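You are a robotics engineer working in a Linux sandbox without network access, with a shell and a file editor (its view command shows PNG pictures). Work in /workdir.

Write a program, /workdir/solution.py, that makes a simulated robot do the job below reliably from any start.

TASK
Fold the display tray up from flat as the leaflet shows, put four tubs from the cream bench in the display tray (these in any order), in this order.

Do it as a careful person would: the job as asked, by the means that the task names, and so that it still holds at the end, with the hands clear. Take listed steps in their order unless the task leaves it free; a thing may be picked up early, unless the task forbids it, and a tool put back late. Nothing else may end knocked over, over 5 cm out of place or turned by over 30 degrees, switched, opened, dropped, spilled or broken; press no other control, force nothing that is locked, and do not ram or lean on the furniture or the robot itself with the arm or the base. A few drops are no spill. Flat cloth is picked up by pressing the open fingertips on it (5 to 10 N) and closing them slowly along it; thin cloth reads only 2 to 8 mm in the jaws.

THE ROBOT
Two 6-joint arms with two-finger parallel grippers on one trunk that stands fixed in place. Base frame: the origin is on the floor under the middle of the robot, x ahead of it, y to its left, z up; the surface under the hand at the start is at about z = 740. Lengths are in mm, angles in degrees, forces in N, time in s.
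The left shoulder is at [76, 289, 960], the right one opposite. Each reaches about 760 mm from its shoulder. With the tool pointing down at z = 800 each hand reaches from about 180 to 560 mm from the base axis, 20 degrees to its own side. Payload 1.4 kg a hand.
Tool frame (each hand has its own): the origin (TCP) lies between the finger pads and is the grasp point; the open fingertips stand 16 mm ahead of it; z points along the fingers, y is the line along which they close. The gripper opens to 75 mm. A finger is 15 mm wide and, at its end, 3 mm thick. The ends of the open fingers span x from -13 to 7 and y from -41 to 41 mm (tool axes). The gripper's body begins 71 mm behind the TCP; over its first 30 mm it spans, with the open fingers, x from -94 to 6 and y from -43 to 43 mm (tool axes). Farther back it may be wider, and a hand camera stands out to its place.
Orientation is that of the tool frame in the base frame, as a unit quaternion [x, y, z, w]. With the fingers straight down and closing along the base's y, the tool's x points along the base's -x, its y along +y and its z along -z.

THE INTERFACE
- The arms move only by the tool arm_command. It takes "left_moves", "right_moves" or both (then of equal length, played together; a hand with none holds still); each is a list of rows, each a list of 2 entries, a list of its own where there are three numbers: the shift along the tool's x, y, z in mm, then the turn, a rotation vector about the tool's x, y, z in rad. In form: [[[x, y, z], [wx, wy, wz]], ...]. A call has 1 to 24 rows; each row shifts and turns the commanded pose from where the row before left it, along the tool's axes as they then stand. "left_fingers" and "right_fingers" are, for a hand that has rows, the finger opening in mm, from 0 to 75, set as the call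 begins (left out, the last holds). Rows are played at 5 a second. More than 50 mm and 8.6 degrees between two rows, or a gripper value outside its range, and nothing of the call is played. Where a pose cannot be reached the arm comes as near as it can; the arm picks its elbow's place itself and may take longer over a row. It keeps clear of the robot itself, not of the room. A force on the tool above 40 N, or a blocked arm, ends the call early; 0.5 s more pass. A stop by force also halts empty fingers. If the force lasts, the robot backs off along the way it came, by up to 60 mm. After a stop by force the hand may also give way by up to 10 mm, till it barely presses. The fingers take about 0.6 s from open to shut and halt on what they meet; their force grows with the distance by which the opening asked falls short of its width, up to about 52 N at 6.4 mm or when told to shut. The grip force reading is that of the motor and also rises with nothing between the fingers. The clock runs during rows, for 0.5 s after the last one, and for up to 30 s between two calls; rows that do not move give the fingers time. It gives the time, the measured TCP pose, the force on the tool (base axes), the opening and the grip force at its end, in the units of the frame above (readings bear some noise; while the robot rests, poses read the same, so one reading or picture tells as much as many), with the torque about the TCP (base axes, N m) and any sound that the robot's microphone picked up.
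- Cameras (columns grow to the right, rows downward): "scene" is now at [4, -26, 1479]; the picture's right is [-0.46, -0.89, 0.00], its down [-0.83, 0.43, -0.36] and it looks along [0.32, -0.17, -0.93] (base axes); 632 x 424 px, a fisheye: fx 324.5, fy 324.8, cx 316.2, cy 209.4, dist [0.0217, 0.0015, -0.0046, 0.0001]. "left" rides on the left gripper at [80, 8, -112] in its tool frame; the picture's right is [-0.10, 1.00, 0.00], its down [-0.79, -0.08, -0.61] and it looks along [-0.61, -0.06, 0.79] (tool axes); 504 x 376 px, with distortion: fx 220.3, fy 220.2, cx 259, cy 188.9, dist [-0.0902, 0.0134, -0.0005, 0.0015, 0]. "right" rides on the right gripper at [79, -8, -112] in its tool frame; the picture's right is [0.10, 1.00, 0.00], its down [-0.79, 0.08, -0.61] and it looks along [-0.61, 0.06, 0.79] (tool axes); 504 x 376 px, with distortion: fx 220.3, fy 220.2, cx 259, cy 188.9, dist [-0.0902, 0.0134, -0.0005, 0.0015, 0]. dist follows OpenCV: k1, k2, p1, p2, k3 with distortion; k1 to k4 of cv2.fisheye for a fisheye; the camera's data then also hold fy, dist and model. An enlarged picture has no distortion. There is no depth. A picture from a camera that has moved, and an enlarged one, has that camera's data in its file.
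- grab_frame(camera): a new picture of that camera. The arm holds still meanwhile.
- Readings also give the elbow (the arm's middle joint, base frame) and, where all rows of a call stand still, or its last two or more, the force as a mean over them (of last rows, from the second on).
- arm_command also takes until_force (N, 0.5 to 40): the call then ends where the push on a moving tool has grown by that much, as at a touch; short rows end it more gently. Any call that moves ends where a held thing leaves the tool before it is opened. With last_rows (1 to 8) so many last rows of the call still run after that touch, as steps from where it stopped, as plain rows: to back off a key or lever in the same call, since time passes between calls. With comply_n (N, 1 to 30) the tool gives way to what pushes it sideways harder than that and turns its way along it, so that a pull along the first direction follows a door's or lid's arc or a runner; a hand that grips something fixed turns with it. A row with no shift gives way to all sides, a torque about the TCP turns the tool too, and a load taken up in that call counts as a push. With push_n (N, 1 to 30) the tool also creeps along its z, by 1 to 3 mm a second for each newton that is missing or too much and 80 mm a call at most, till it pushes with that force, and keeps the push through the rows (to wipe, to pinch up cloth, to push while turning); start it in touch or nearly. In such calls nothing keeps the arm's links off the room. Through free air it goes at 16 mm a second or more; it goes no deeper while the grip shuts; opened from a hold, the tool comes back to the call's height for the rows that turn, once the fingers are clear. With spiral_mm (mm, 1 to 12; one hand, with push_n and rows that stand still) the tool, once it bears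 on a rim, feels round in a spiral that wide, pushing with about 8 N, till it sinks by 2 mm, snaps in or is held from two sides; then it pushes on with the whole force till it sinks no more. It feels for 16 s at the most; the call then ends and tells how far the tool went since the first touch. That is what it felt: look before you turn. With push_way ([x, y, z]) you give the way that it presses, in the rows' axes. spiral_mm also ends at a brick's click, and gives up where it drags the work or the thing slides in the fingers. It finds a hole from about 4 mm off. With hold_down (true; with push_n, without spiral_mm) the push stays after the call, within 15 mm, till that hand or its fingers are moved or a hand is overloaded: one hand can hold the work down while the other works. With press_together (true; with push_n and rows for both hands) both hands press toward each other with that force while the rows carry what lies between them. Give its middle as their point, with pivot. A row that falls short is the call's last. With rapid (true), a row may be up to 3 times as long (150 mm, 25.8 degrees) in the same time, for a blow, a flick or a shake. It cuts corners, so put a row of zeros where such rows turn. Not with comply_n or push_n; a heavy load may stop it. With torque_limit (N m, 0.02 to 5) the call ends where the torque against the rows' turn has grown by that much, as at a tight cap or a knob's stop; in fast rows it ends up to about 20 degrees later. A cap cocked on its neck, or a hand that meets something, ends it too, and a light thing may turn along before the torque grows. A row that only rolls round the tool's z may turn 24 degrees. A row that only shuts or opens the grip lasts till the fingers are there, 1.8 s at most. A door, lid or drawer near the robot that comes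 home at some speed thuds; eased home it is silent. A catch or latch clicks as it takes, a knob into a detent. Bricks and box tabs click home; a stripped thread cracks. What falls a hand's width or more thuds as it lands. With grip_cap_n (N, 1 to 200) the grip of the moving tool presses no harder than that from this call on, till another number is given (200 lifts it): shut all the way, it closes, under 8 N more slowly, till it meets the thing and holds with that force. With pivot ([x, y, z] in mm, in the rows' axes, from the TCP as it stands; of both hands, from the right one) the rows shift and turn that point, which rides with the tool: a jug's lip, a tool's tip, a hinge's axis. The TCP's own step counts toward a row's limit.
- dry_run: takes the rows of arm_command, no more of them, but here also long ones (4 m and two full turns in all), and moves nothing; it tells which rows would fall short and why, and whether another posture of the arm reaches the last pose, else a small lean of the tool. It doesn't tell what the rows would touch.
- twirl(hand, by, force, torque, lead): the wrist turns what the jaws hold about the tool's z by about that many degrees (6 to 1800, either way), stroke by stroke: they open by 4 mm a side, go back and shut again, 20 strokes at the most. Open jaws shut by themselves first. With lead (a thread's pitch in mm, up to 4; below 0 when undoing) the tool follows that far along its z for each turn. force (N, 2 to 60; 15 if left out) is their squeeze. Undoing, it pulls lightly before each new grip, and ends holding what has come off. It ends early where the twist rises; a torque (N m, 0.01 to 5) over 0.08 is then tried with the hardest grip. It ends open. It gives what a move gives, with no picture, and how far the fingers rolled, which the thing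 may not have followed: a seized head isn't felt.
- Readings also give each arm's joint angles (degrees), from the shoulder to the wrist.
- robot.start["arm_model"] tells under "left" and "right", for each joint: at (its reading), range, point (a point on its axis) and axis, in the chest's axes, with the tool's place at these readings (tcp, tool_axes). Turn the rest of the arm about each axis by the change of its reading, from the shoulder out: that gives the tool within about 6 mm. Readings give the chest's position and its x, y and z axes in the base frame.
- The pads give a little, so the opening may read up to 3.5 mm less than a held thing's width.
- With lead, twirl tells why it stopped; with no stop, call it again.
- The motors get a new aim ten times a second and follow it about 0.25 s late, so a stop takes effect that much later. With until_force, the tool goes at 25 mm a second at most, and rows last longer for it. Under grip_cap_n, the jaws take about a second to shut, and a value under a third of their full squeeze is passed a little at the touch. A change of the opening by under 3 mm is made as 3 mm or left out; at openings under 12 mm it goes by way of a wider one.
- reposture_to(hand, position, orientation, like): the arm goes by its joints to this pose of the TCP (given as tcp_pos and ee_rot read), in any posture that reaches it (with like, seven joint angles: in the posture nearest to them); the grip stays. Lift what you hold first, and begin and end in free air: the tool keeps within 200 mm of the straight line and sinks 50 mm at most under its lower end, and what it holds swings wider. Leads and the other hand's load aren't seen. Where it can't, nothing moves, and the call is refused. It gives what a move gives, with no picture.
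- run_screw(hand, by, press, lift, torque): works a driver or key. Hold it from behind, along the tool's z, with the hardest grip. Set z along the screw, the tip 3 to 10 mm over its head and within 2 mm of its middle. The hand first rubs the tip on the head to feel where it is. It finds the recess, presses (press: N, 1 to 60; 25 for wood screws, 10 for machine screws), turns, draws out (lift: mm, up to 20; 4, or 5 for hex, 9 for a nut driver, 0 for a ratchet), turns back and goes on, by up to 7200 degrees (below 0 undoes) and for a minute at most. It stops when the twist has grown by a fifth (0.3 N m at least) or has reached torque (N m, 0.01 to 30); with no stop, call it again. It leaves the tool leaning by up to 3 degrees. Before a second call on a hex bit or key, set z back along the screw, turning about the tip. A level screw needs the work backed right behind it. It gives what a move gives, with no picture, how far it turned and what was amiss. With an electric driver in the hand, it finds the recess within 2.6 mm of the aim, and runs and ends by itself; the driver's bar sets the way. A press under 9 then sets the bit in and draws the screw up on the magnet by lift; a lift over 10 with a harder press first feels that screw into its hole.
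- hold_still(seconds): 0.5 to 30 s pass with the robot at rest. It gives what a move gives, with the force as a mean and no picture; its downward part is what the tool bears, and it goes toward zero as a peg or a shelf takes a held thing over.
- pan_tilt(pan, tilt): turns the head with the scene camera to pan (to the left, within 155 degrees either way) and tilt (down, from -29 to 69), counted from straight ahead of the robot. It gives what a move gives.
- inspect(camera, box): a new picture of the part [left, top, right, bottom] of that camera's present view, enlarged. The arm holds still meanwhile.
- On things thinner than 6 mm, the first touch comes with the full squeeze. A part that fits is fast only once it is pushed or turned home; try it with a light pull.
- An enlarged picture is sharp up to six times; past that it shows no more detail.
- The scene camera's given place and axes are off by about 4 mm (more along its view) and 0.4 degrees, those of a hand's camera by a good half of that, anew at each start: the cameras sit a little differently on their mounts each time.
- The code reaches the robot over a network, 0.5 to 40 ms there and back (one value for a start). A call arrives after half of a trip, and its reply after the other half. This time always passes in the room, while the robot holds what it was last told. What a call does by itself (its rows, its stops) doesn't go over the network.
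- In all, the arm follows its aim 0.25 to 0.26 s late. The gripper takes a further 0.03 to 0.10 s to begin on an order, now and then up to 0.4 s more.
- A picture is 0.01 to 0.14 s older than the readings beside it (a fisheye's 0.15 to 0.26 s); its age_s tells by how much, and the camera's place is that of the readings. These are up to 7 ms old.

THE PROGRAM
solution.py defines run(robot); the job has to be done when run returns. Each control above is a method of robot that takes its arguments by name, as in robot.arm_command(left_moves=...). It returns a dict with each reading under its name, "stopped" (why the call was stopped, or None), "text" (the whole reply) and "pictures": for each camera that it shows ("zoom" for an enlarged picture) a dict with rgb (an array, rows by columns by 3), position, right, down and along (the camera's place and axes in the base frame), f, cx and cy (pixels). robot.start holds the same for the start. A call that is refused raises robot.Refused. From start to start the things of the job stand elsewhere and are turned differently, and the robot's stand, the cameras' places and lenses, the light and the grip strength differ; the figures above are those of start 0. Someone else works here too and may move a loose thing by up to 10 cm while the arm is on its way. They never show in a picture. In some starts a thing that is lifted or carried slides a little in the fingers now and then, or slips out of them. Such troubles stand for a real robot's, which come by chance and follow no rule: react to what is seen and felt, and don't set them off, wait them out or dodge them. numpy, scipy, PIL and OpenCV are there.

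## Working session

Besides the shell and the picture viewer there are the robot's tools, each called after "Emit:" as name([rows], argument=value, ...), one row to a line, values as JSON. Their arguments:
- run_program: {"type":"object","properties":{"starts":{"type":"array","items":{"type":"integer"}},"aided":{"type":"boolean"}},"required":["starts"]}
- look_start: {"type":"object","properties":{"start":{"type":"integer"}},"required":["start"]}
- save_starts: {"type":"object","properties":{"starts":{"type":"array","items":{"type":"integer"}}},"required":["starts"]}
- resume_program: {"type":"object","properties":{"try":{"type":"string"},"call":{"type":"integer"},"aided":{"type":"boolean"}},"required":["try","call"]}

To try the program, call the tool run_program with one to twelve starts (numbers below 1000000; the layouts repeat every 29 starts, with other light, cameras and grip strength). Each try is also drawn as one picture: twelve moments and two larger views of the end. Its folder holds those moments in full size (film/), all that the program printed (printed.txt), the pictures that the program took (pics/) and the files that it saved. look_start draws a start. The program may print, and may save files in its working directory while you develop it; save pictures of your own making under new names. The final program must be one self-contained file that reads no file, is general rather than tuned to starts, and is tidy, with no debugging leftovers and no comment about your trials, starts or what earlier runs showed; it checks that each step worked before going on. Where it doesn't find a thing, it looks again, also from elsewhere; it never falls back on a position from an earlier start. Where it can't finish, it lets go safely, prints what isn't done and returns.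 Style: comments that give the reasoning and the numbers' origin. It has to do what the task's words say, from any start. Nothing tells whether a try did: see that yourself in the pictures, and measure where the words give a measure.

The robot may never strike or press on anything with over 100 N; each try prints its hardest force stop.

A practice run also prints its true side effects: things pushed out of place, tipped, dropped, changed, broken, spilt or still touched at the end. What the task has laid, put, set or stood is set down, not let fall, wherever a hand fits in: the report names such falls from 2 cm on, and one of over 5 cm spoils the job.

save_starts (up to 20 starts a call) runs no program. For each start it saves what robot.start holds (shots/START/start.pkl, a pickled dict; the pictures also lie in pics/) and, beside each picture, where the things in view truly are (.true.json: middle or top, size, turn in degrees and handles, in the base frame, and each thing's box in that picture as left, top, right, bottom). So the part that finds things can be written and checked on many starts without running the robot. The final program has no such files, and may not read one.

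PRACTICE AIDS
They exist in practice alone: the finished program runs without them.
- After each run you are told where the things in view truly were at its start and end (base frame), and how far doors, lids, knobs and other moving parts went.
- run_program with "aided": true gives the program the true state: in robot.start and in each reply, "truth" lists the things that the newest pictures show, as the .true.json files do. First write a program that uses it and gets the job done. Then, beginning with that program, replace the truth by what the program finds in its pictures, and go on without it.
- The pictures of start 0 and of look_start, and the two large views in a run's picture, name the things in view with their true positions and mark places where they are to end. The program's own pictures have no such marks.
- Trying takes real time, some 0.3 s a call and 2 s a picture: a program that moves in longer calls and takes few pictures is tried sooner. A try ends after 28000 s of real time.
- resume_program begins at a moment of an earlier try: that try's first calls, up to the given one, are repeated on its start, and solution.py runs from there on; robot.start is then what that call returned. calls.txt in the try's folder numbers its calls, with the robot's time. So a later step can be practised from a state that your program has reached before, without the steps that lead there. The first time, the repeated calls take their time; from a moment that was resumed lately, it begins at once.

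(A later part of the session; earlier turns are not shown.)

```bash
cd /workdir; grep -n "" runs/077_start30001/log.txt | sed -n 1,200p | cut -c1-220 | head -150
```

```text
1:reposture right [0.1 0.  0.1] None
2:reposture left [0. 0. 0.] None
3:   see scene True q 1.00 m 2 [408.8  -5. ] 67.7  | T 
4:   found [ 474.6 -287.8] [ 282.6 -302.2] [299.1 313.5] [271.9 230. ] filled 0 | T  
5:STEP 7 t 6 real 12 calibrate site None
6:   see right True q 0.84 m 11 [404.9  -5.1] 67.6  | T 
7:   see right True q 0.80 m 4 [403.3  -5.2] 67.4  | T 
8:   see right True q 0.76 m 8 [400.9  -5.3] 67.2  | T 
9:   see right True q 0.81 m 2 [400.6  -5.4] 67.2  | T 
10:   see left True q 0.87 m 2 [401.4  -5.2] 67.2  | T 
11:   see left True q 0.91 m 3 [402.1  -5.8] 67.0  | T 
12:   see left True q 0.86 m 2 [402.4  -6.6] 67.0  | T 
13:   see left True q 0.88 m 0 [402.3  -6.4] 67.0  | T 
14:   see scene True q 1.00 m 0 [402.3  -6.7] 67.1  | T 
15:   found [ 465. -290.] [ 273.1 -302.5] [296.  313.2] [268.  229.9] filled 0 | T  
16:STEP 38 t 47 real 77 stand_aside [296.  313.2] site [430.  75.]
17:  39    49 approach    l [ 255.6 -225.6  117.5] L [ 0 -1] e [ 2.3 -2.8 -1.5] F [-1  0  2] w 75.1 0.1
18:   tubs left [296.  313.2] -> [264.2 232.9] [310.  390.5] | T  
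19:  42    51 approach    l [ 330.8 -239.7  117.2] L [ 0 -1] e [ 1.   0.3 -1.9] F [-3 -2  0] w 75.1 0.1
20:   tubs left [310.  390.5] -> [311.7 391.2] | T  
21:  45    55 pick        l [ 332.7 -241.    49.1] L [0 0] e [ 1.5 -2.4 -0.9] F [ 0 -1  2] w 75.1 0.0
22:  46    58 pick        l [ 333.4 -240.2   47.9] L [0 0] e [ 2.2 -1.6 -2.1] F [-1 -1  1] w 46.3 15.3
23:  47    60 transfer    l [ 368.  -256.5   61.6] L [ 0 -1] e [ 1.4 -1.4 -1.4] F [-2 -3  0] w 45.7 15.6
24:!! put_down stopped in row 2 (left hand): the force on the tool changed by as much as was asked; the commanded pose now lies on the row's line, as far along as the tool got []
25:  48    61 put_down    l [ 367.2 -258.7   48.9] L [ 0 -1] e [0. 0. 0.] F [2 2 3] w 45.5 15.4
26:   SNAP 0 !!put_down 
27:  50    63 put_down    l [ 367.1 -258.1   48.8] L [ 0 -1] e [-0.2  0.6 -0.1] F [ 0 -1  0] w 59.6 0.0
28:  51    64 put_down    l [ 369.1 -251.6  117.2] L [-1  1] e [ 2.5  3.2 -1.9] F [ 1  1 -3] w 59.6 0.0
29:reposture left [-1.6 -1.   0.4] None
30:   see scene True q 1.00 m 0 [402.4  -6.7] 67.1  | T 
31:   found [309.5 428.9] [ 465.2 -290. ] [ 273.3 -302.5] [267.9 229.5] filled 0 | T  
32:STEP 55 t 67 real 112 stand_aside [267.9 229.5] site [430.  75.]
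33:  56    69 approach    l [ 165.6 -218.   117.6] L [0 0] e [ 0.5 -2.  -1.4] F [ 1 -1  1] w 74.5 0.2
34:   tubs left [267.9 229.5] -> [264.  231.2] | T  
35:  59    73 pick        l [ 162.7 -220.5   49.9] L [0 0] e [-2.3 -0.3 -0.1] F [ 1 -1  2] w 74.5 0.1
36:  60    76 pick        l [ 163.4 -219.2   48.6] L [0 0] e [-1.7  1.  -1.4] F [-1 -3  0] w 46.6 15.4
37:  61    80 transfer    l [ 406.9 -162.9   61.8] L [0 0] e [ 1.2 -0.3 -1.9] F [1 1 1] w 46.1 15.4
38:!! put_down stopped in row 2 (left hand): the force on the tool changed by as much as was asked; the commanded pose now lies on the row's line, as far along as the tool got []
39:  62    82 put_down    l [ 405.6 -164.8   52.8] L [0 0] e [0. 0. 0.] F [0 1 4] w 46.1 16.0
40:   SNAP 1 !!put_down 
41:  64    83 put_down    l [ 405.4 -164.7   52.9] L [0 0] e [-0.2  0.1  0.1] F [ 1 -1  0] w 60.1 0.1
42:  65    85 put_down    l [ 406.6 -162.1  117.5] L [0 0] e [ 0.7  0.4 -1.5] F [ 1  1 -2] w 60.1 0.1
43:reposture left [-1.3 -0.4  0.5] None
44:   see scene True q 1.00 m 0 [402.4  -6.7] 67.1  | T 
45:   found [410.7 428.8] [309.6 428.9] [ 465.3 -290. ] [ 273.3 -302.5] filled 0 | T  
46:STEP 69 t 87 real 147 drag [430.  75.] -67.06290014211616 site [430.  75.]
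47:  70    91 drag        r [110.5 111.2  87.9] L [ 5 -1] e [ 0.4  5.1 -2. ] F [ 3 -4  1] w 0.0 36.8
48:  70    91 drag        l [ 106.  -106.3   91.7] L [2 9] e [-3.9 -0.2  1.7] F [ 0 -1  2] w 0.0 40.7
49:  71    92 drag        r [112.5 109.4  11.2] L [ 4 -2] e [ 2.4  3.6 -1. ] F [ 0 -1  2] w 0.0 36.6
50:  71    92 drag        l [ 107.7 -112.8   12.2] L [2 8] e [-2.3 -6.4  0.4] F [-1 -1  1] w 0.0 41.2
51:  72    93 drag        r [111.9 111.    3.4] L [ 5 -1] e [-3.2  6.4  7.3] F [-2  2 18] w 0.0 36.1
52:  72    93 drag        l [ 110.8 -111.2    3.1] L [1 8] e [-2.5  0.3  4. ] F [ 1 -2 16] w 0.0 40.9
53:  73    94 drag        r [106.5  86.3   3.6] L [ 5 -1] e [-3.9 22.6  7.3] F [ 0  8 16] w 0.0 36.7
54:  73    94 drag        l [151.4 -88.1   3.9] L [2 7] e [-15.7 -15.2   5.5] F [-4 -4 10] w 0.0 40.5
55:  74    96 drag        r [99.5 59.3  3.5] L [ 5 -1] e [ 0.4 21.1  6.3] F [ 1  8 16] w 0.0 37.0
56:  74    96 drag        l [187.4 -61.5   4. ] L [2 7] e [-15.4 -20.1   5.9] F [-5 -6 15] w 0.0 41.1
57:  75    97 drag        r [86.5 29.   3.6] L [ 5 -1] e [ 4.6 18.5  5.5] F [ 2  7 17] w 0.0 36.5
58:  75    97 drag        l [216.7 -32.    4.9] L [3 6] e [-15.1 -23.9   7.4] F [-4 -7 15] w 0.0 40.3
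59:  76    98 drag        r [68.  -0.8  3.7] L [ 4 -1] e [ 9.6 17.   5.1] F [ 5  5 13] w 0.0 36.8
60:  76    98 drag        l [239.6  -0.2   5.7] L [3 6] e [-14.3 -26.    9.1] F [-4 -9 17] w 0.0 40.6
61:  77    99 drag        r [  96.1 -122.9   13.5] L [3 3] e [ 6.3  2.1 -0.2] F [-1  2 -2] w 0.0 36.9
62:  77    99 drag        l [ 77.6 130.   15.9] L [9 3] e [-1.6 -2.   0.1] F [ 0  0 -3] w 0.0 40.7
63:  78   100 drag        r [  87.7 -115.6   89.4] L [3 4] e [ 5.6  7.3 -0.5] F [ 0  0 -2] w 0.0 36.7
64:  78   100 drag        l [ 63.4 144.   90.5] L [10  4] e [-4.9  1.1  0.4] F [ 1  1 -1] w 0.0 40.7
65:   see scene True q 1.00 m 13 [427.3  63.7] 26.9  | T 
66:   found [ 466.1 -288.7] [409.5 430.4] [308.4 430.1] [ 274.1 -301.8] filled 0 | T  
67:STEP 81 t 104 real 178 drag [430.  75.] -26.92460266863607 site [430.  75.]
68:  82   108 drag        r [117.2   3.2  88.7] L [-3 15] e [ 7.2  3.4 -1.3] F [ 0 -7  0] w 0.0 36.5
69:  82   108 drag        l [109.2   0.6  90.3] L [ 6 -1] e [-0.7  0.6  0.3] F [ 2 -2  1] w 0.0 41.0
70:  83   110 drag        r [116.2  -0.4   9.7] L [-3 15] e [ 6.2 -0.  -2.4] F [-1  0  2] w 0.0 36.1
71:  83   110 drag        l [113.7  -4.   12.6] L [ 5 -1] e [ 3.5 -3.8  0.7] F [0 0 3] w 0.0 40.7
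72:  84   111 drag        r [115.2   1.3   4.4] L [-3 15] e [ 2.8 14.2 11.9] F [ 0  0 24] w 0.0 36.5
73:  84   111 drag        l [114.7  -1.8   3.4] L [ 5 -1] e [ 0.6 -3.1  5.1] F [-1  2 16] w 0.0 40.5
74:  85   112 drag        r [108.2  -5.8   3.8] L [-2 18] e [ 4.9 44.8 15.9] F [ 3  5 15] w 0.0 36.9
75:  85   112 drag        l [115.8  19.4   3.9] L [ 4 -3] e [  8.6 -29.1   6.8] F [ 3 -9 10] w 0.0 40.7
76:  86   114 drag        r [ 95.3 -24.7   4.3] L [-2 19] e [10.2 45.8 14.3] F [ 5  7 13] w 0.0 37.3
77:  86   114 drag        l [108.5  57.4   5. ] L [ 3 -3] e [ 15.3 -28.2   8.3] F [ 6 -8 13] w 0.0 40.4
78:  87   115 drag        r [ 78.7 -41.4   4.4] L [-2 19] e [12.3 39.6 12.5] F [ 6  5 13] w 0.0 36.5
79:  87   115 drag        l [97.6 81.2  5.6] L [ 3 -4] e [ 20.6 -27.6   9.4] F [ 8 -8 13] w 0.0 40.7
80:  88   116 drag        r [104.    9.6  11.9] L [ 5 15] e [ 3.   8.1 -2.2] F [ 0  1 -3] w 0.0 37.0
81:  88   116 drag        l [114.   20.2  17.3] L [5 2] e [0.5 0.7 1.7] F [-1  5 -2] w 0.0 40.5
82:  89   118 drag        r [108.1  -4.7  87.4] L [ 6 15] e [ 1.5  9.2 -2.5] F [ 0  0 -3] w 0.0 37.2
83:  89   118 drag        l [107.6  39.2  90.1] L [5 3] e [-0.1  3.3  0. ] F [-1  0 -2] w 0.0 40.8
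84:   see scene True q 1.00 m 7 [434.3  81. ] 1.2  | T 
85:   found [ 465.3 -289.6] [308.8 429.8] [ 273.3 -302.3] [409.9 429.9] filled 0 | T  
86:STEP 92 t 122 real 206 fold_side right site [430.  75.]
87:  93   125 pin         l [10.6 -3.  94. ] L [24 11] e [ 0.4 -2.8 -0.9] F [ 1 -4  0] w 0.0 41.1
88:   see left True q 0.87 m 1 [435.3  80.9] 1.1  | T 
89:  96   127 pin         l [ 9.6 -5.9 11.5] L [24 10] e [-0.6 -5.6 -0.3] F [1 0 2] w 0.0 40.8
90:  97   129 pin         l [11.3 -8.1 -0.3] L [25 10] e [-22.9   7.7  19.4] F [ 2 -1 27] w 0.0 40.5
91:  98   133 pin         r [155.2   6.3 108.4] L [ 5 12] e [ 5.   6.4 -1.6] F [ 3 -5  0] w 59.8 0.0
92:   see right True q 0.70 m 1 [436.5  80.3] 1.3  | T 
93: 101   135 lift_edge   r [111.6   2.1  13. ] L [ 4 11] e [ 6.9  2.5 -1.8] F [1 0 1] w 59.8 0.1
94: 102   136 lift_edge   r [109.2   3.    4. ] L [ 4 11] e [4.5 7.2 5. ] F [ 1  0 14] w 59.8 0.1
95: 103   139 lift_edge   r [96.8  1.7  5.4] L [ 5 11] e [38.9  5.  -5.4] F [11 -2 14] w 60.7 3.5
96: 103   139 lift_edge   l [ 8.4 -7.2  2.9] L [25  9] e [-9.8  7.9 16.6] F [ 9 -2 26] w 0.0 40.7
97: 104   141 lift_edge   r [39.7  4.8 47.2] L [13 11] e [ 3.7  8.2 -1. ] F [ 4 -5  0] w 59.8 0.0
98: 105   143 lift_edge   r [100.6   5.   49.7] L [ 4 11] e [ 5.8  5.3 -2.2] F [-3  3 -1] w 59.8 0.1
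99: 105   143 lift_edge   l [11.5 -9.6 -0.3] L [25  9] e [-22.7   6.4  19.5] F [ 4 -2 28] w 0.0 41.0
100: 106   144 lift_edge   r [135.6   3.8  75.1] L [13 11] e [ 5.7  4.1 -3. ] F [-3  5 -1] w 59.8 0.0
101:   see right True q 0.73 m 4 [435.9  80.5] 1.4 [2 0 0 0 0 0 0 0 0 0 0 0] | T 
102: 109   146 lift_edge   r [110.3   2.2  12.6] L [ 4 11] e [ 5.5  2.6 -2.2] F [0 0 2] w 59.8 0.0
103: 110   148 lift_edge   r [107.8   2.4   3. ] L [ 4 11] e [3.1 6.7 4. ] F [ 2 -3 14] w 59.8 0.1
104: 111   150 lift_edge   r [93.   0.7  5. ] L [ 6 10] e [35.2  4.1 -4.7] F [14 -4 11] w 60.7 4.0
105: 111   150 lift_edge   l [ 7.8 -6.5  3.1] L [26 10] e [-10.2   8.5  16.7] F [ 9 -1 24] w 0.0 40.8
106: 112   152 lift_edge   r [36.1  4.5 45.2] L [13 11] e [ 3.7  8.  -1.8] F [ 4 -5  1] w 59.8 0.0
107: 113   154 lift_edge   r [94.9  4.8 47.3] L [ 5 11] e [ 4.1  5.  -3.5] F [-4  5 -1] w 59.8 0.0
108: 113   154 lift_edge   l [10.3 -7.2  1.8] L [25 10] e [-23.9   8.7  21.5] F [ 4 -2 26] w 0.0 40.6
109: 114   155 lift_edge   r [136.3   5.   74.9] L [13 11] e [ 6.4  5.2 -3. ] F [-1  3 -2] w 59.8 0.1
110:   see right True q 0.72 m 2 [435.4  80.6] 1.5 [5 0 0 0 0 0 0 0 0 0 0 0] | T 
111: 117   157 lift_edge   r [108.7   5.2  12.4] L [ 4 11] e [ 3.9  5.5 -2.4] F [-1  0  2] w 59.8 0.1
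112: 118   159 lift_edge   r [107.2   3.6   2.9] L [ 4 11] e [2.4 7.9 3.9] F [ 1 -2 12] w 59.8 0.1
113: 119   161 lift_edge   r [93.1  1.9  4.6] L [ 6 10] e [35.2  5.3 -5.1] F [13 -5 10] w 60.7 4.9
114: 119   161 lift_edge   l [ 8.  -5.6  3.3] L [26 10] e [-10.1   9.3  16.8] F [ 7  0 24] w 0.0 40.9
115: 120   164 lift_edge   r [75.4  1.8 39.1] L [ 4 11] e [40.9  6.3 -8.4] F [15 -4  6] w 60.8 5.1
116: 121   165 lift_edge   r [94.1  5.7 47.9] L [ 5 11] e [ 3.1  5.9 -2.8] F [-4  6 -1] w 59.8 0.0
117: 121   165 lift_edge   l [10.7 -6.1  2.2] L [25 10] e [-23.4   9.6  21.9] F [ 2 -2 24] w 0.0 40.8
118: 122   166 lift_edge   r [136.6   4.9  73.6] L [13 11] e [ 6.8  5.1 -4.4] F [-2  4 -1] w 59.8 0.1
119:   see right True q 0.72 m 2 [435.1  80.7] 1.5 [23  0  0  0  0  0  0  0  0  0  0  0] | T 
120: 125   168 over_fold   r [133.1   5.6  74.8] L [15 11] e [ 3.3  5.4 -3. ] F [-2  4 -1] w 0.0 36.2
121: 126   170 over_fold   r [144.5   3.9   6.8] L [28 11] e [ 6.3  4.1 -3.2] F [1 0 2] w 0.0 36.3
122: 128   176 over_fold   r [54.7  1.7 12.7] L [29 11] e [-3.9 21.  16.8] F [12  2 27] w 0.0 35.6
123: 129   177 over_fold   r [53.7  0.4  7.5] L [29 11] e [-9.  22.8 18.1] F [ 9  4 24] w 0.0 36.0
124: 130   181 over_fold   r [126.6   8.5  88.9] L [29 12] e [ 1.4  8.4 -1. ] F [-2  2 -2] w 0.0 35.6
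125:   angle ('wall', np.int64(-1)) 84 | T 
126: 132   184 fold_ear    r [146.  102.1   9. ] L [20  6] e [ 4.6  8.1 -0.9] F [ 2 -8  0] w 0.0 35.8
127: 133   189 fold_ear    r [58.3 60.9 13.8] L [ 7 10] e [-0.7 10.4 -0.5] F [ 3 -7  0] w 0.0 35.4
128: 134   192 fold_ear    r [43.  83.3 93.6] L [ 9 20] e [ 4.1  8.1 -2.3] F [-3  5 -1] w 0.0 35.5
129: 135   194 stand_wall  r [121.1   4.7  26.8] L [24 11] e [ 6.   4.9 -3.2] F [1 0 3] w 0.0 36.0
130: 136   195 stand_wall  r [81.2  7.8 33. ] L [26 12] e [ 5.7  7.7 -2.5] F [ 6 -5  2] w 0.0 35.6
131: 137   197 stand_wall  r [136.5   8.2  96.6] L [24 12] e [ 1.3  8.1 -3.2] F [-1  0 -2] w 0.0 35.5
132:   angle ('ear', np.int64(-1), np.int64(1)) 85 | T 
133: 139   199 fold_ear    r [145.  -93.3   6.9] L [20 -1] e [ 3.8  1.  -3.3] F [1 0 2] w 0.0 35.4
134: 141   206 fold_ear    r [ 60.2 -46.7  13.8] L [ 6 21] e [ 1.1  8.6 -1.5] F [ 2 -3  1] w 0.0 36.0
135: 142   208 fold_ear    r [ 38.3 -65.7  95.8] L [10 20] e [-0.4  7.6 -0.1] F [ 0  1 -3] w 0.0 35.9
136: 143   210 stand_wall  r [120.5   3.9  27.5] L [24 11] e [ 5.3  4.2 -2.5] F [0 0 2] w 0.0 36.2
137: 144   212 stand_wall  r [81.4  8.3 33.1] L [26 12] e [ 5.9  8.3 -2.4] F [ 6 -5  2] w 0.0 35.7
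138: 145   214 stand_wall  r [137.    8.6  98.3] L [24 12] e [ 1.8  8.5 -1.5] F [-1  1 -2] w 0.0 35.8
139:   angle ('ear', np.int64(-1), np.int64(-1)) 84 | T 
140: 147   215 unpin       l [ 7.3  0.3 10.2] L [25 11] e [-2.5  0.4  2.1] F [ 1  0 -2] w 0.0 41.0
141: 148   217 unpin       l [ 18.6   2.1 101.8] L [25 12] e [-1.4  2.1  1.7] F [-1 -2 -2] w 0.0 40.7
142:   see scene True q 0.92 m 2 [435.   80.6] 1.3 [87 83 85  0  0  0  0  0  0  0  0  0] | T 
143:   found [ 465.2 -289.4] [308.5 430. ] [ 273.3 -302.3] [409.7 430. ] filled 0 | T  
144:STEP 151 t 220 real 373 fold_side left site [430.  75.]
145: 152   225 pin         r [13.5  6.9 94.9] L [24 11] e [ 3.3  7.  -0.2] F [ 4 -5  0] w 0.0 35.5
146:   see right True q 0.81 m 1 [435.   80.9] 1.1 [87 83 85  0  0  0  0  0  0  0  0  0] | T 
147: 155   227 pin         r [15.4  4.9 10.1] L [24 11] e [ 5.2  5.3 -2.1] F [ 0 -1  2] w 0.0 35.4
148: 156   230 pin         r [18.1 -2.3 -5.9] L [24 10] e [-25.7  19.   25.3] F [ 4 -2 28] w 0.0 35.9
149: 157   233 pin         l [149.6  -2.8 110.7] L [ 5 11] e [-0.4 -2.7  0.8] F [ 1 -5  0] w 60.1 0.2
150:   see left True q 0.74 m 6 [438.2  80.7] 1.0 [87 86 85  0  0  0  0  0  0  0  0  0] | T 
```

```bash
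cd /workdir; sed -n 150,300p runs/077_start30001/log.txt | cut -c1-250 | sed -n 25,110p
```

```text
   angle ('wall', np.int64(1)) 84 | T 
 182   271 fold_ear    l [141.1  91.8   9.4] L [20  2] e [-0.2 -2.1 -0.6] F [0 0 2] w 0.0 35.9
!! fold_ear stopped in row 16 (right hand): the force on the tool passed its limit at 40 N (the readings are from after the stop); the commanded pose is now the measured one []
 183   274 fold_ear    l [ 71.2 135.9  13.1] L [11 12] e [0. 0. 0.] F [-1  5  1] w 0.0 35.8
   SNAP 2 !!fold_ear 
PRINT fold_side was interrupted: stopped in row 16 (right hand): the force on the tool passed its limit at 40 N (the readings are from after the stop); the commanded pose is now the measured one
 185   278 back_off    r [ 11.1  17.1 154.9] L [36 10] e [-4.8 20.1 33.5] F [ 0  1 -2] w 0.0 0.1
 186   280 back_off    l [ 81.5 133.3 115.2] L [10 13] e [ 3.6  0.  -4.5] F [ 1 -3 -1] w 0.0 36.0
reposture left [-1.   0.1  0.8] None
   see scene True q 0.68 m 3 [431.9  79.9] -0.3 [ 87  85  85  86 -38 -35   0   0   0   0   0   0] | T 
   found [ 464.8 -289.2] [409.4 430.2] [308.3 430.2] [ 272.8 -302.2] filled 0 | T  
STEP 190 t 285 real 474 fold_side left site [430.  75.]
 191   290 pin         r [ -0.9  14.7 130.6] L [34 11] e [-8.3 13.9 35.2] F [ 3 -5  0] w 0.0 0.1
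   see right True q 0.58 m 0 [432.6  80. ] -0.6 [ 87  85  85  86 -38 -35   0   0   0   0   0   0] | T 
 194   292 pin         r [-15.2  13.2  48.7] L [34 10] e [-22.8  12.4  36.4] F [ 1 -1  1] w 0.0 0.1
 195   295 pin         r [ 8.2 -1.   6.6] L [27  9] e [-35.5  18.9  37.5] F [ 0  3 10] w 0.0 0.0
 196   297 pin         l [148.8  -0.5 108.7] L [ 5 10] e [-1.1 -0.5 -1.3] F [ 0 -5  0] w 60.5 0.0
   see left True q 0.54 m 1 [434.5  79.6] -0.7 [ 87  85  85  86 -38 -35   0   0   0   0   0   0] | T 
 199   300 fold_ear    l [140.   90.4   9.2] L [20  2] e [-1.3 -3.5 -0.7] F [ 0 -1  2] w 0.0 40.7
 200   306 fold_ear    l [58.5 46.4 13.2] L [7 2] e [-0.2  0.1 -2. ] F [-2  7 -1] w 0.0 40.7
 201   308 fold_ear    l [37.2 66.3 95.4] L [10  3] e [-1.3  1.3 -0.7] F [-1  1 -3] w 0.0 41.3
 202   310 stand_wall  l [116.   -3.9  29.4] L [24 10] e [ 0.9 -3.7 -0.4] F [1 0 1] w 0.0 40.9
 203   312 stand_wall  l [82.4 -2.3 31.7] L [25 10] e [ 5.7 -1.3 -2.3] F [ 4 -5  3] w 0.0 40.6
 204   313 stand_wall  l [134.8   2.4 101.2] L [25 11] e [-0.2  2.2  1.1] F [-1  0 -2] w 0.0 41.0
   angle ('ear', np.int64(1), np.int64(1)) 88 | T 
 206   315 fold_ear    l [141.2 -99.6  10.5] L [20 -1] e [-0.2 -5.3  0.6] F [1 0 2] w 0.0 40.9
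 208   322 fold_ear    l [ 56.7 -54.3  16.7] L [ 7 21] e [-1.4  0.6  0.7] F [ 0 -2  2] w 0.0 40.4
 209   324 fold_ear    l [ 37.1 -72.6  96.4] L [10 20] e [-1.5  0.6  0.3] F [ 0  1 -2] w 0.0 41.0
 210   326 stand_wall  l [113.7  -5.   30.5] L [24 10] e [-1.4 -4.7  0.7] F [0 0 2] w 0.0 40.6
 211   328 stand_wall  l [82.6 -3.  31.2] L [26 10] e [ 6.  -2.  -2.8] F [ 6 -2  2] w 0.0 39.8
 212   329 stand_wall  l [134.3   2.8 100.1] L [25 11] e [-0.7  2.6 -0. ] F [-1  1 -2] w 0.0 41.0
   angle ('ear', np.int64(1), np.int64(-1)) 80 | T 
 214   332 unpin       r [-15.1  19.1  45. ] L [34 11] e [-22.8  17.9  37. ] F [-1  0 -3] w 0.0 0.0
 215   333 unpin       r [  8.5  20.9 135.3] L [35 12] e [-8.9 20.  35.1] F [-1  0 -2] w 0.0 0.0
   see scene True q 0.85 m 2 [431.8  80.2] -0.4 [87 85 85 87 79 88  0  0  0  0  0  0] | T 
   found [ 464.6 -289.1] [409.4 430.3] [308.3 430.4] [ 272.7 -302.2] filled 0 | T  
STEP 218 t 337 real 555 swivel [430.  75.] -89.61943685737134 site [430.  75.]
 219   340 swivel      l [ 99.4 -89.2 103.4] L [ 7 24] e [ 1.3 -5.9 -2.1] F [0 0 2] w 43.9 0.1
   see left True q 0.64 m 2 [433.1  80.1] -0.6 [87 85 85 87 79 87  0  0  0  0  0  0] | T 
 222   343 swivel      l [ 88.7 -47.3  25.8] L [ 7 25] e [ 2.1 -2.2  0.9] F [ 1 -3  1] w 43.9 0.1
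 223   347 swivel      l [ 86.4 -44.2  26.5] L [ 7 25] e [-0.1  0.7  1.5] F [0 1 2] w 2.5 22.9
 224   352 swivel      l [37.4 83.6 28.7] L [26 -6] e [-2.1  0.4  0.7] F [ 2 -8  1] w 2.5 21.9
 225   353 swivel      l [44.3 87.1 30.7] L [26 -7] e [-2.1  1.2  2.7] F [ 2 -9  0] w 43.9 0.0
 226   355 swivel      l [69.5 94.5 77. ] L [26 -7] e [-0.7  2.  -0.2] F [ 0  2 -2] w 43.9 0.0
   see scene True q 0.86 m 2 [433.8  75.5] -89.8 [87 85 85 86 80 87  0  0  0  0  0  0] | T 
   found [ 464.6 -289.1] [408.9 430.2] [ 272.8 -302.2] [307.8 430.2] filled 0 | T  
STEP 229 t 359 real 583 fold_end right site [430.  75.]
 230   362 pin         l [ 7.1 -2.2 95.3] L [25  9] e [-2.8 -2.1  0.4] F [ 1 -3  1] w 0.0 41.1
   see left True q 0.71 m 3 [436.2  73.4] -89.1 [87 85 85 86 80 87  0  0  0  0  0  0] | T 
 233   364 pin         l [10.  -7.9 12.3] L [25  9] e [-0.1 -7.5  0.5] F [0 1 3] w 0.0 40.9
 234   366 pin         l [12.9 -8.9 -1.1] L [24  9] e [-21.6   5.5  19. ] F [ 5  0 28] w 0.0 40.4
 235   370 pin         r [139.6  14.2 119.4] L [15 10] e [-7.6 13.9  9.3] F [ 3 -6  0] w 59.8 0.0
   see right True q 0.73 m 2 [434.9  74. ] 89.9 [87 85 85 86 80 87  0  0  0  0  0  0] | T 
 238   372 lift_edge   r [138.6  13.8  22.3] L [14 10] e [-23.1  13.3   7.8] F [ 2 -2  2] w 59.8 0.1
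 239   374 lift_edge   r [134.6  10.8  11. ] L [14 10] e [-26.7  14.1  11.4] F [ 3 -2  6] w 59.9 0.3
 240   376 lift_edge   r [99.3 14.9 22.9] L [21 10] e [-25.1  16.1  14.3] F [ 2 -3  0] w 59.8 0.1
 240   376 lift_edge   l [10.1 -4.9  2.1] L [25  9] e [-16.4   9.   19.3] F [ 7 -1 28] w 0.0 41.1
 241   378 lift_edge   r [ 72.6  16.9 113. ] L [19 10] e [-11.2  17.5  23. ] F [ 4 -5  0] w 59.8 0.0
 242   380 lift_edge   r [118.2  14.2 105.5] L [14 10] e [-9.  14.  13.9] F [-4  5  0] w 59.8 0.1
 242   380 lift_edge   l [12.  -7.   0.8] L [25  9] e [-21.9   7.3  20.6] F [ 3 -1 27] w 0.0 40.8
 243   381 lift_edge   r [182.7  17.6 132.4] L [24 11] e [-3.9 16.9  1. ] F [-1  5 -1] w 59.8 0.0
   see right True q 0.77 m 5 [435.4  74.6] 89.8 [87 85 85 86 80 87  0  0  0 -1  0  0] | T 
 246   383 lift_edge   r [139.7  11.2  24.3] L [14 10] e [-22.2  10.8   9.7] F [1 0 1] w 59.8 0.1
 247   384 lift_edge   r [135.3  11.1  11.1] L [14 10] e [-26.   14.4  11.5] F [ 3 -5  6] w 59.9 0.2
 248   387 lift_edge   r [100.7  15.3  23.5] L [21 10] e [-23.6  16.6  14.8] F [-1  0 -1] w 59.8 0.1
 248   387 lift_edge   l [ 9.  -6.3  2.1] L [25  9] e [-17.4   7.6  19.2] F [ 8  1 27] w 0.0 40.6
 249   389 lift_edge   r [ 72.3  16.3 113.8] L [19 11] e [-11.6  16.8  23.8] F [ 4 -5  0] w 59.8 0.0
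 250   391 lift_edge   r [120.4  14.  104.7] L [14 10] e [-6.8 14.  13.1] F [-2  4 -1] w 59.8 0.1
 250   391 lift_edge   l [10.6 -7.1  1. ] L [25  9] e [-23.2   7.2  20.9] F [ 2 -1 26] w 0.0 40.5
 251   392 lift_edge   r [184.4  16.8 131.6] L [24 11] e [-2.1 16.2  0.4] F [-1  5  0] w 59.8 0.0
   see right True q 0.76 m 4 [435.7  74.9] 89.8 [87 85 85 86 80 87  0  0  0 -2  0  0] | T 
 254   394 lift_edge   r [138.5  12.4  24.7] L [14 10] e [-23.4  12.   10.1] F [-1  0  2] w 59.8 0.1
 255   396 lift_edge   r [134.5  12.4  11.1] L [14 10] e [-26.8  15.7  11.6] F [ 4 -2  6] w 59.8 0.1
 256   398 lift_edge   r [100.   15.3  24.5] L [21 10] e [-24.2  16.6  15.8] F [ 2 -2  1] w 59.8 0.0
 256   398 lift_edge   l [ 8.4 -6.1  2.4] L [25  9] e [-18.    7.8  19.5] F [ 7  1 27] w 0.0 40.7
 257   400 lift_edge   r [ 72.4  16.7 112.9] L [19 10] e [-11.4  17.3  23. ] F [ 3 -5  0] w 59.8 0.0
 258   401 lift_edge   r [118.8  15.  105.1] L [14 10] e [-8.5 14.9 13.7] F [-3  6  0] w 59.8 0.0
 258   401 lift_edge   l [10.4 -7.8  1.1] L [25  9] e [-23.4   6.5  21. ] F [ 2  0 26] w 0.0 41.3
 259   402 lift_edge   r [184.6  17.3 133.6] L [24 11] e [-1.9 16.7  2.4] F [-1  6  0] w 59.8 0.0
   see right True q 0.72 m 4 [436.  75.] 89.8 [87 85 85 86 80 87  0  0  0 -3  0  0] | T 
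PRINT fold_end was interrupted: the edge of the card does not come up
 262   406 back_off    l [ 16.7 -10.  122. ] L [25  9] e [-2.   1.1  1.2] F [ 0  1 -4] w 0.0 41.3
   see scene True q 0.83 m 2 [430.5  78.4] -89.7 [87 85 84 86 80 87  0  0  0 -1  1  1] | T 
   found [ 464.7 -289.2] [408.7 430. ] [ 272.8 -302.3] [307.6 430.1] filled 0 | T  
STEP 265 t 409 real 661 fold_end right site [430.  75.]
 266   413 pin         l [10.4 -5.7 95.5] L [24  9] e [ 0.2 -5.6  0.6] F [ 2 -4  0] w 0.0 40.4
```

```bash
cd /workdir; grep -n "STEP\|PRINT\|!! " runs/077_start30004/log.txt | grep -v "as much as" | cut -c1-200; grep -n "passed its limit" runs/*/log.txt | grep "!!" | cut -c1-160
```

```text
5:STEP 7 t 6 real 10 calibrate site None
16:STEP 38 t 47 real 68 stand_aside [ 425.6 -229.1] site [440.   0.]
29:STEP 53 t 71 real 107 stand_aside [566.5 311.4] site [440.   0.]
40:STEP 65 t 89 real 137 stand_aside [444.1 330.3] site [440.   0.]
51:STEP 77 t 106 real 166 drag [440.   0.] -78.31694648323123 site [440.   0.]
72:STEP 89 t 123 real 202 drag [440.   0.] -38.523330242842626 site [440.   0.]
93:STEP 101 t 141 real 232 drag [440.   0.] -9.176769093583204 site [440.   0.]
110:STEP 111 t 155 real 256 fold_side right site [440.   0.]
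121:!! lift_edge stopped in row 5 (left hand): the force on the tool passed its limit at 40 N (the readings are from after the stop); the commanded pose is now the measured one []
124:PRINT fold_side was interrupted: stopped in row 5 (left hand): the force on the tool passed its limit at 40 N (the readings are from after the stop); the commanded pose is now the measured one
130:STEP 130 t 183 real 303 fold_side right site [440.   0.]
162:PRINT fold_side was interrupted: the long wall does not stay up
172:STEP 180 t 260 real 429 drag [440.   0.] 1.554551045661455 site [440.   0.]
189:!! park a pose is out of reach ['right hand out of reach, approached as far as the arm can: row 13 (row 13: joint 4 at its end (1 is at the shoulder); short by 12.0 mm and 0.0 degrees)']
193:PRINT Stopped, because a pose is out of reach. Not done: long wall 1 and its ears, long wall 2 and its ears, end wall 1, end wall 2, 4 of the tubs.
runs/022_start3/log.txt:7:!! stopped in row 5 (right hand): the force on the tool passed its limit at 40 N (the readings are from after the stop); the commanded
runs/031_start3/log.txt:9:!! stopped in row 10 (right hand): the force on the tool passed its limit at 44 N (the readings are from after the stop); the commande
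runs/031_start3/log.txt:12:!! stopped in row 6 (right hand): the force on the tool passed its limit at 48 N (the readings are from after the stop); the commande
runs/035_start3/log.txt:9:!! stopped in row 4 (right hand): the force on the tool passed its limit at 40 N (the readings are from after the stop); the commanded
runs/036_start3/log.txt:14:!! stopped in row 3 (right hand): the force on the tool passed its limit at 46 N (the readings are from after the stop); the commande
runs/040_start3/log.txt:42:!! stopped in row 2 (left hand): the force on the tool passed its limit at 40 N (the readings are from after the stop); the commanded
runs/051_start0/log.txt:223:!! sweep_down stopped in row 2 (left hand): the force on the tool passed its limit at 43 N (the readings are from after the stop); t
runs/051_start17/log.txt:135:!! fold_ear stopped in row 3 (right hand): the force on the tool passed its limit at 45 N (the readings are from after the stop); t
runs/051_start17/log.txt:152:!! fold_ear stopped in row 11 (right hand): the force on the tool passed its limit at 43 N (the readings are from after the stop); 
runs/051_start17/log.txt:169:!! fold_ear stopped in row 11 (right hand): the force on the tool passed its limit at 40 N (the readings are from after the stop); 
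runs/051_start17/log.txt:186:!! fold_ear stopped in row 11 (right hand): the force on the tool passed its limit at 40 N (the readings are from after the stop); 
runs/051_start17/log.txt:215:!! fold_ear stopped in row 11 (right hand): the force on the tool passed its limit at 47 N (the readings are from after the stop); 
runs/051_start17/log.txt:232:!! fold_ear stopped in row 11 (right hand): the force on the tool passed its limit at 40 N (the readings are from after the stop); 
runs/051_start2/log.txt:244:!! sweep_down stopped in row 2 (right hand): the force on the tool passed its limit at 41 N (the readings are from after the stop); 
runs/051_start5/log.txt:259:!! sweep_down stopped in row 2 (left hand): the force on the tool passed its limit at 45 N (the readings are from after the stop); t
runs/057_start12/log.txt:128:!! over_fold stopped in row 11 (right hand): the force on the tool passed its limit at 40 N (the readings are from after the stop);
runs/057_start17/log.txt:71:!! drag stopped in row 9 (right hand): the force on the tool passed its limit at 40 N (the readings are from after the stop); the co
runs/057_start17/log.txt:137:!! lift_edge stopped in row 6 (left hand): the force on the tool passed its limit at 40 N (the readings are from after the stop); t
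runs/057_start17/log.txt:157:!! lift_edge stopped in row 7 (left hand): the force on the tool passed its limit at 40 N (the readings are from after the stop); t
runs/057_start17/log.txt:192:!! lift_edge stopped in row 8 (left hand): the force on the tool passed its limit at 40 N (the readings are from after the stop); t
runs/057_start23/log.txt:59:!! drag stopped in row 9 (right hand): the force on the tool passed its limit at 40 N (the readings are from after the stop); the co
runs/057_start7/log.txt:197:!! back_off stopped in row 1 (right hand): the force on the tool passed its limit at 40 N (the readings are from after the stop); th
runs/062_start13/log.txt:47:!! drag stopped in row 8 (left hand): the force on the tool passed its limit at 40 N (the readings are from after the stop); the com
runs/062_start21/log.txt:59:!! drag stopped in row 9 (left hand): the force on the tool passed its limit at 40 N (the readings are from after the stop); the com
runs/069_start1016/log.txt:43:!! pick stopped in row 5 (left hand): the force on the tool passed its limit at 47 N (the readings are from after the stop); the c
runs/069_start1016/log.txt:71:!! drag stopped in row 9 (right hand): the force on the tool passed its limit at 40 N (the readings are from after the stop); the 
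runs/069_start11018/log.txt:71:!! drag stopped in row 11 (left hand): the force on the tool passed its limit at 40 N (the readings are from after the stop); the
runs/069_start3022/log.txt:107:!! fold_ear stopped in row 16 (left hand): the force on the tool passed its limit at 40 N (the readings are from after the stop);
runs/069_start8027/log.txt:71:!! drag stopped in row 12 (right hand): the force on the tool passed its limit at 40 N (the readings are from after the stop); the
runs/077_start30001/log.txt:176:!! fold_ear stopped in row 16 (right hand): the force on the tool passed its limit at 40 N (the readings are from after the stop
runs/077_start30004/log.txt:121:!! lift_edge stopped in row 5 (left hand): the force on the tool passed its limit at 40 N (the readings are from after the stop)
```

```bash
cd /workdir; n=$(grep -n "passed its limit" runs/077_start30004/log.txt | head -1 | cut -d: -f1); sed -n "$((n-16)),$((n+40))p" runs/077_start30004/log.txt | cut -c1-200
```

```text
 107   150 drag        l [111.7  -0.5  14.8] L [5 6] e [-2.1 -0.3  0.8] F [ 0  0 -3] w 0.0 41.2
 108   152 drag        r [109.1  -4.3  89.6] L [5 6] e [ 0.3  2.5 -0.6] F [ 0  0 -2] w 0.0 42.6
 108   152 drag        l [107.   23.   90.2] L [6 8] e [-2.6  5.1  0.3] F [ 0  1 -2] w 0.0 41.9
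   see scene True q 0.82 m 12 [449.5   1. ] 1.5  | T 
   found [ 613.7 -252.3] [ 434.6 -362.4] [464.8 427.1] [390.4 357. ] [421.3 385.9] filled 0 | T  
STEP 111 t 155 real 256 fold_side right site [440.   0.]
 112   159 pin         l [10.3 -0.6 95.1] L [25  0] e [ 0.2 -0.7  0.1] F [ 3 -6 -1] w 0.0 42.3
   see left True q 0.83 m 3 [449.6   0.1] 1.5  | T 
 115   161 pin         l [10.3 -2.6 12.9] L [25 -1] e [ 0.2 -2.4  0.9] F [0 0 2] w 0.0 41.6
 116   164 pin         l [12.4 -4.4 -0.9] L [25 -1] e [-24.3   1.6  25.8] F [ 0  0 24] w 0.0 42.0
 117   166 pin         r [148.3  -0.8 109. ] L [5 0] e [-1.5 -0.7 -1.1] F [ 2 -6  0] w 60.3 0.1
   see right True q 0.68 m 1 [449.5   1.8] 1.5  | T 
 120   169 lift_edge   r [101.   -4.2  16.7] L [ 5 -1] e [-3.7 -3.7  2.3] F [1 0 2] w 60.3 0.2
 121   170 lift_edge   r [99.3 -1.1  4.2] L [5 0] e [-3.2 -1.4  4.8] F [ 1 -2 10] w 60.1 0.0
 122   172 lift_edge   r [92.  -2.3  5.1] L [5 0] e [32.3 -4.5 -0.3] F [14  0 10] w 61.1 5.6
 122   172 lift_edge   l [ 7.  -3.1  2.1] L [26 -1] e [-13.2   1.7  22.1] F [ 6 -1 20] w 0.0 41.9
!! lift_edge stopped in row 5 (left hand): the force on the tool passed its limit at 40 N (the readings are from after the stop); the commanded pose is now the measured one []
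 123   174 lift_edge   r [80.1 -2.1 20.5] L [ 7 -1] e [0. 0. 0.] F [ 1 -1  2] w 60.3 0.0
   SNAP 0 !!lift_edge 
PRINT fold_side was interrupted: stopped in row 5 (left hand): the force on the tool passed its limit at 40 N (the readings are from after the stop); the commanded pose is now the measured one
 125   176 back_off    r [ 84.8  -3.4 116.5] L [ 5 -1] e [ 2.1 -1.5 -2.4] F [ 0  2 -2] w 60.3 0.1
 126   179 back_off    l [ 14.    5.5 139.8] L [30 -2] e [ 0.8  8.5 18.9] F [-1  1 -2] w 0.0 0.1
reposture right [ 0.   0.2 -0.4] None
   see scene True q 0.80 m 0 [448.9   4. ] 0.6  | T 
   found [ 434.7 -362.8] [ 613.8 -252.6] [464.6 426.7] [390.3 356.7] [421.2 385.8] filled 0 | T  
STEP 130 t 183 real 303 fold_side right site [440.   0.]
 131   187 pin         l [  9.1   3.5 113.5] L [29 -2] e [ 0.4  4.  18.3] F [ 2 -5  0] w 0.0 0.1
   see left True q 0.81 m 1 [448.9   3.2] 0.6  | T 
 134   189 pin         l [ 4.3 -2.4 31.6] L [29 -2] e [-4.3 -1.8 19.5] F [0 0 2] w 0.0 0.0
 135   192 pin         l [17.3 -4.3  3.8] L [24 -2] e [-19.2   2.   30.1] F [ 0  3 13] w 0.0 0.2
 136   195 pin         r [148.9   0.8 111. ] L [5 0] e [-1.   0.8  0.9] F [ 1 -6  0] w 60.3 0.1
   see right True q 0.68 m 0 [448.5   4.6] 0.6  | T 
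 139   197 lift_edge   r [103.2  -4.5  16.4] L [ 5 -1] e [-1.4 -4.1  2. ] F [0 0 1] w 60.3 0.1
 140   198 lift_edge   r [102.   -1.6   4.3] L [5 0] e [-0.6 -2.1  4.8] F [ 1 -3 10] w 60.1 0.1
 141   201 lift_edge   r [80.6 -2.4  6.5] L [ 8 -1] e [21.7 -4.4  0.5] F [ 9 -3 10] w 60.7 2.8
 141   201 lift_edge   l [ 9.8 -4.7  4. ] L [25 -1] e [-10.2   0.3  23.8] F [ 3 -5  1] w 0.0 0.0
 142   203 lift_edge   r [29.4  1.2 46. ] L [13  0] e [ 0.8 -0.1  0.3] F [0 0 1] w 60.3 0.1
 143   205 lift_edge   r [87.3 -2.3 50.7] L [ 5 -1] e [ 0.7 -2.1 -0.7] F [-2  1 -2] w 60.3 0.1
 143   205 lift_edge   l [15.3 -3.1  1.8] L [24 -1] e [-21.2   3.   28. ] F [-5  4  8] w 0.0 0.0
 144   206 lift_edge   r [131.9   1.3  75.8] L [14  0] e [ 2.2  1.2 -2.1] F [ 0  3 -1] w 60.3 0.1
   see right False q 0.22 m 11 [448.5   4.6] 0.6 [15  0  0  0  0  0  0  0  0  0  0  0] | T 
   see scene False q 0.09 m 0 [448.5   4.6] 0.6 [15  0  0  0  0  0  0  0  0  0  0  0] | T 
 148   208 over_fold   r [129.6   1.7  77.4] L [15  0] e [ 0.1  1.7 -0.7] F [-1  3  0] w 0.0 38.3
 149   210 over_fold   r [140.3  -2.   10.1] L [30  0] e [ 2.1 -2.   0.2] F [0 0 2] w 0.0 38.3
 150   215 over_fold   r [50.8 -2.5  4.2] L [28  1] e [-1.5 -1.4  4.9] F [ 2  2 10] w 0.0 38.2
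 151   218 over_fold   r [125.4  -0.4  89.1] L [30  0] e [ 0.3 -0.4 -0.9] F [-1  1 -2] w 0.0 37.8
   angle ('wall', np.int64(-1)) 74 | T 
 153   219 over_fold   r [125.5  -1.3  89.4] L [30  0] e [ 0.4 -1.2 -0.6] F [ 0  1 -2] w 0.0 38.5
 154   221 over_fold   r [138.8  -3.5  11.4] L [30  0] e [ 0.7 -3.2  1.5] F [0 0 2] w 0.0 38.6
 155   226 over_fold   r [50.8 -2.7  4.2] L [28  0] e [-1.5 -1.5  5. ] F [ 4 -4 10] w 0.0 38.0
 156   230 over_fold   r [125.3   0.2  90. ] L [30  0] e [ 0.2  0.3 -0. ] F [ 0  2 -2] w 0.0 38.0
   angle ('wall', np.int64(-1)) 74 | T 
 158   230 over_fold   r [125.7  -1.4  90.5] L [30  0] e [ 0.6 -1.2  0.7] F [ 0  0 -2] w 0.0 38.3
 159   232 over_fold   r [138.2  -2.4  10.6] L [30 -1] e [ 0.1 -2.1  0.8] F [-1 -2  2] w 0.0 38.6
 160   237 over_fold   r [50.1 -2.6  4.1] L [28  0] e [-2.1 -1.4  4.7] F [4 0 9] w 0.0 38.6
 161   241 over_fold   r [124.2  -1.   89.1] L [30  0] e [-0.9 -0.9 -0.9] F [ 0  0 -3] w 0.0 38.2
   angle ('wall', np.int64(-1)) 74 | T 
```

```bash
cd /workdir; grep -h "left the tool" runs/06[2-9]*/log.txt runs/07*/log.txt | grep '^!!' | cut -c1-260 | sed 's/row [0-9]*/row N/' | sort | uniq -c | sort -rn | head; grep -l "^!! roll_over" runs/06[2-9]*/log.txt runs/07*/log.txt | head -20
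```

```text
(no output)
```

```bash
cd /workdir; grep -n "STEP\|PRINT\|!! " runs/077_start30006/log.txt | cut -c1-170 | sed 's/the force on the tool changed by as much as was asked.*/touch/'; echo; grep -n "STEP\|PRINT\|found" runs/077_start30003/log.txt | cut -c1-170 | head -20
```

```text
5:STEP 7 t 6 real 12 calibrate site None
16:STEP 38 t 47 real 76 stand_aside [303.3 273.2] site [430.   0.]
22:!! put_down stopped in row 2 (left hand): touch
30:STEP 52 t 66 real 108 drag [430.   0.] 62.019478648551456 site [430.   0.]
51:STEP 64 t 82 real 140 drag [430.   0.] 25.829024936048995 site [430.   0.]
70:STEP 75 t 99 real 171 fold_side right site [430.   0.]
110:STEP 117 t 172 real 296 fold_side left site [430.   0.]
150:STEP 159 t 246 real 419 swivel [430.   0.] -88.59305866099552 site [430.   0.]
160:STEP 170 t 268 real 449 fold_end right site [430.   0.]
212:STEP 221 t 337 real 560 fold_end left site [430.   0.]
275:STEP 281 t 417 real 689 stand_in_tray site [430.   0.]
286:!! put_down stopped in row 7 (right hand): touch
289:!! put_down stopped in row 1 (right hand): touch
294:PRINT stand_in_tray was interrupted: the tray has been moved
300:STEP 304 t 445 real 733 stand_aside [ 283.7 -310.5] site [430.   0.]
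313:STEP 317 t 461 real 755 fold_end left site [430.   0.]
378:STEP 381 t 551 real 913 fold_end left site [430.   0.]
443:STEP 445 t 639 real 1060 fold_end left site [430.   0.]
507:STEP 508 t 728 real 1200 fold_end left site [430.   0.]
571:STEP 571 t 818 real 1340 fold_end left site [430.   0.]
636:STEP 635 t 908 real 1487 fold_end left site [430.   0.]
700:STEP 698 t 997 real 1632 swivel [430.   0.] -5.13532191574059 site [430.   0.]
712:STEP 710 t 1015 real 1654 stand_in_tray site [430.   0.]
726:STEP 724 t 1038 real 1685 stand_in_tray site [430.   0.]
740:STEP 739 t 1066 real 1722 stand_in_tray site [430.   0.]
747:!! put_down stopped in row 5 (right hand): touch
757:STEP 755 t 1090 real 1758 stand_in_tray site [430.   0.]
771:STEP 770 t 1118 real 1797 None site [430.   0.]
772:PRINT Done: the tray is folded and locked, and the four tubs stand in it.

4:   found [ 525.6 -190.4] [364.2 325.3] [ 625.7 -150.7] [302.9  48.4] filled 0 | T  
5:STEP 7 t 6 real 14 calibrate site None
15:   found [ 522.1 -193.3] [359.9 321.9] [ 622.1 -153.5] [299.1  45.2] filled 0 | T  
16:STEP 38 t 47 real 81 stand_aside [ 522.1 -193.3] site [470.  30.]
29:   found [ 637.5 -255.9] [360.1 321.9] [ 622.2 -153.5] [299.2  45.1] filled 0 | T  
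30:STEP 52 t 69 real 116 stand_aside [360.1 321.9] site [470.  30.]
40:   found [ 637.4 -255.6] [363.9 389.8] [ 622.1 -153.4] [299.1  45.2] filled 0 | T  
41:STEP 64 t 85 real 141 stand_aside [ 622.1 -153.4] site [470.  30.]
42:PRINT stand_aside was interrupted: no hand can carry a tub there
44:   found [ 637.4 -255.7] [364.  389.9] [ 622.1 -153.4] [299.1  45.2] filled 0 | T  
45:STEP 67 t 86 real 147 stand_aside [ 622.1 -153.4] site [470.  30.]
46:PRINT stand_aside was interrupted: no hand can carry a tub there
48:   found [ 637.4 -255.7] [364.  389.9] [ 622.  -153.4] [299.1  45.2] filled 0 | T  
49:STEP 70 t 88 real 152 stand_aside [ 622.  -153.4] site [470.  30.]
50:PRINT stand_aside was interrupted: no hand can carry a tub there
52:   found [ 637.4 -255.7] [364.  389.9] [ 622.1 -153.4] [299.1  45.2] filled 0 | T  
53:STEP 73 t 89 real 157 stand_aside [ 622.1 -153.4] site [470.  30.]
54:PRINT stand_aside was interrupted: no hand can carry a tub there
56:   found [ 637.4 -255.7] [364.  389.9] [ 622.  -153.4] [299.1  45.2] filled 0 | T  
57:STEP 76 t 91 real 163 stand_aside [ 622.  -153.4] site [470.  30.]
```

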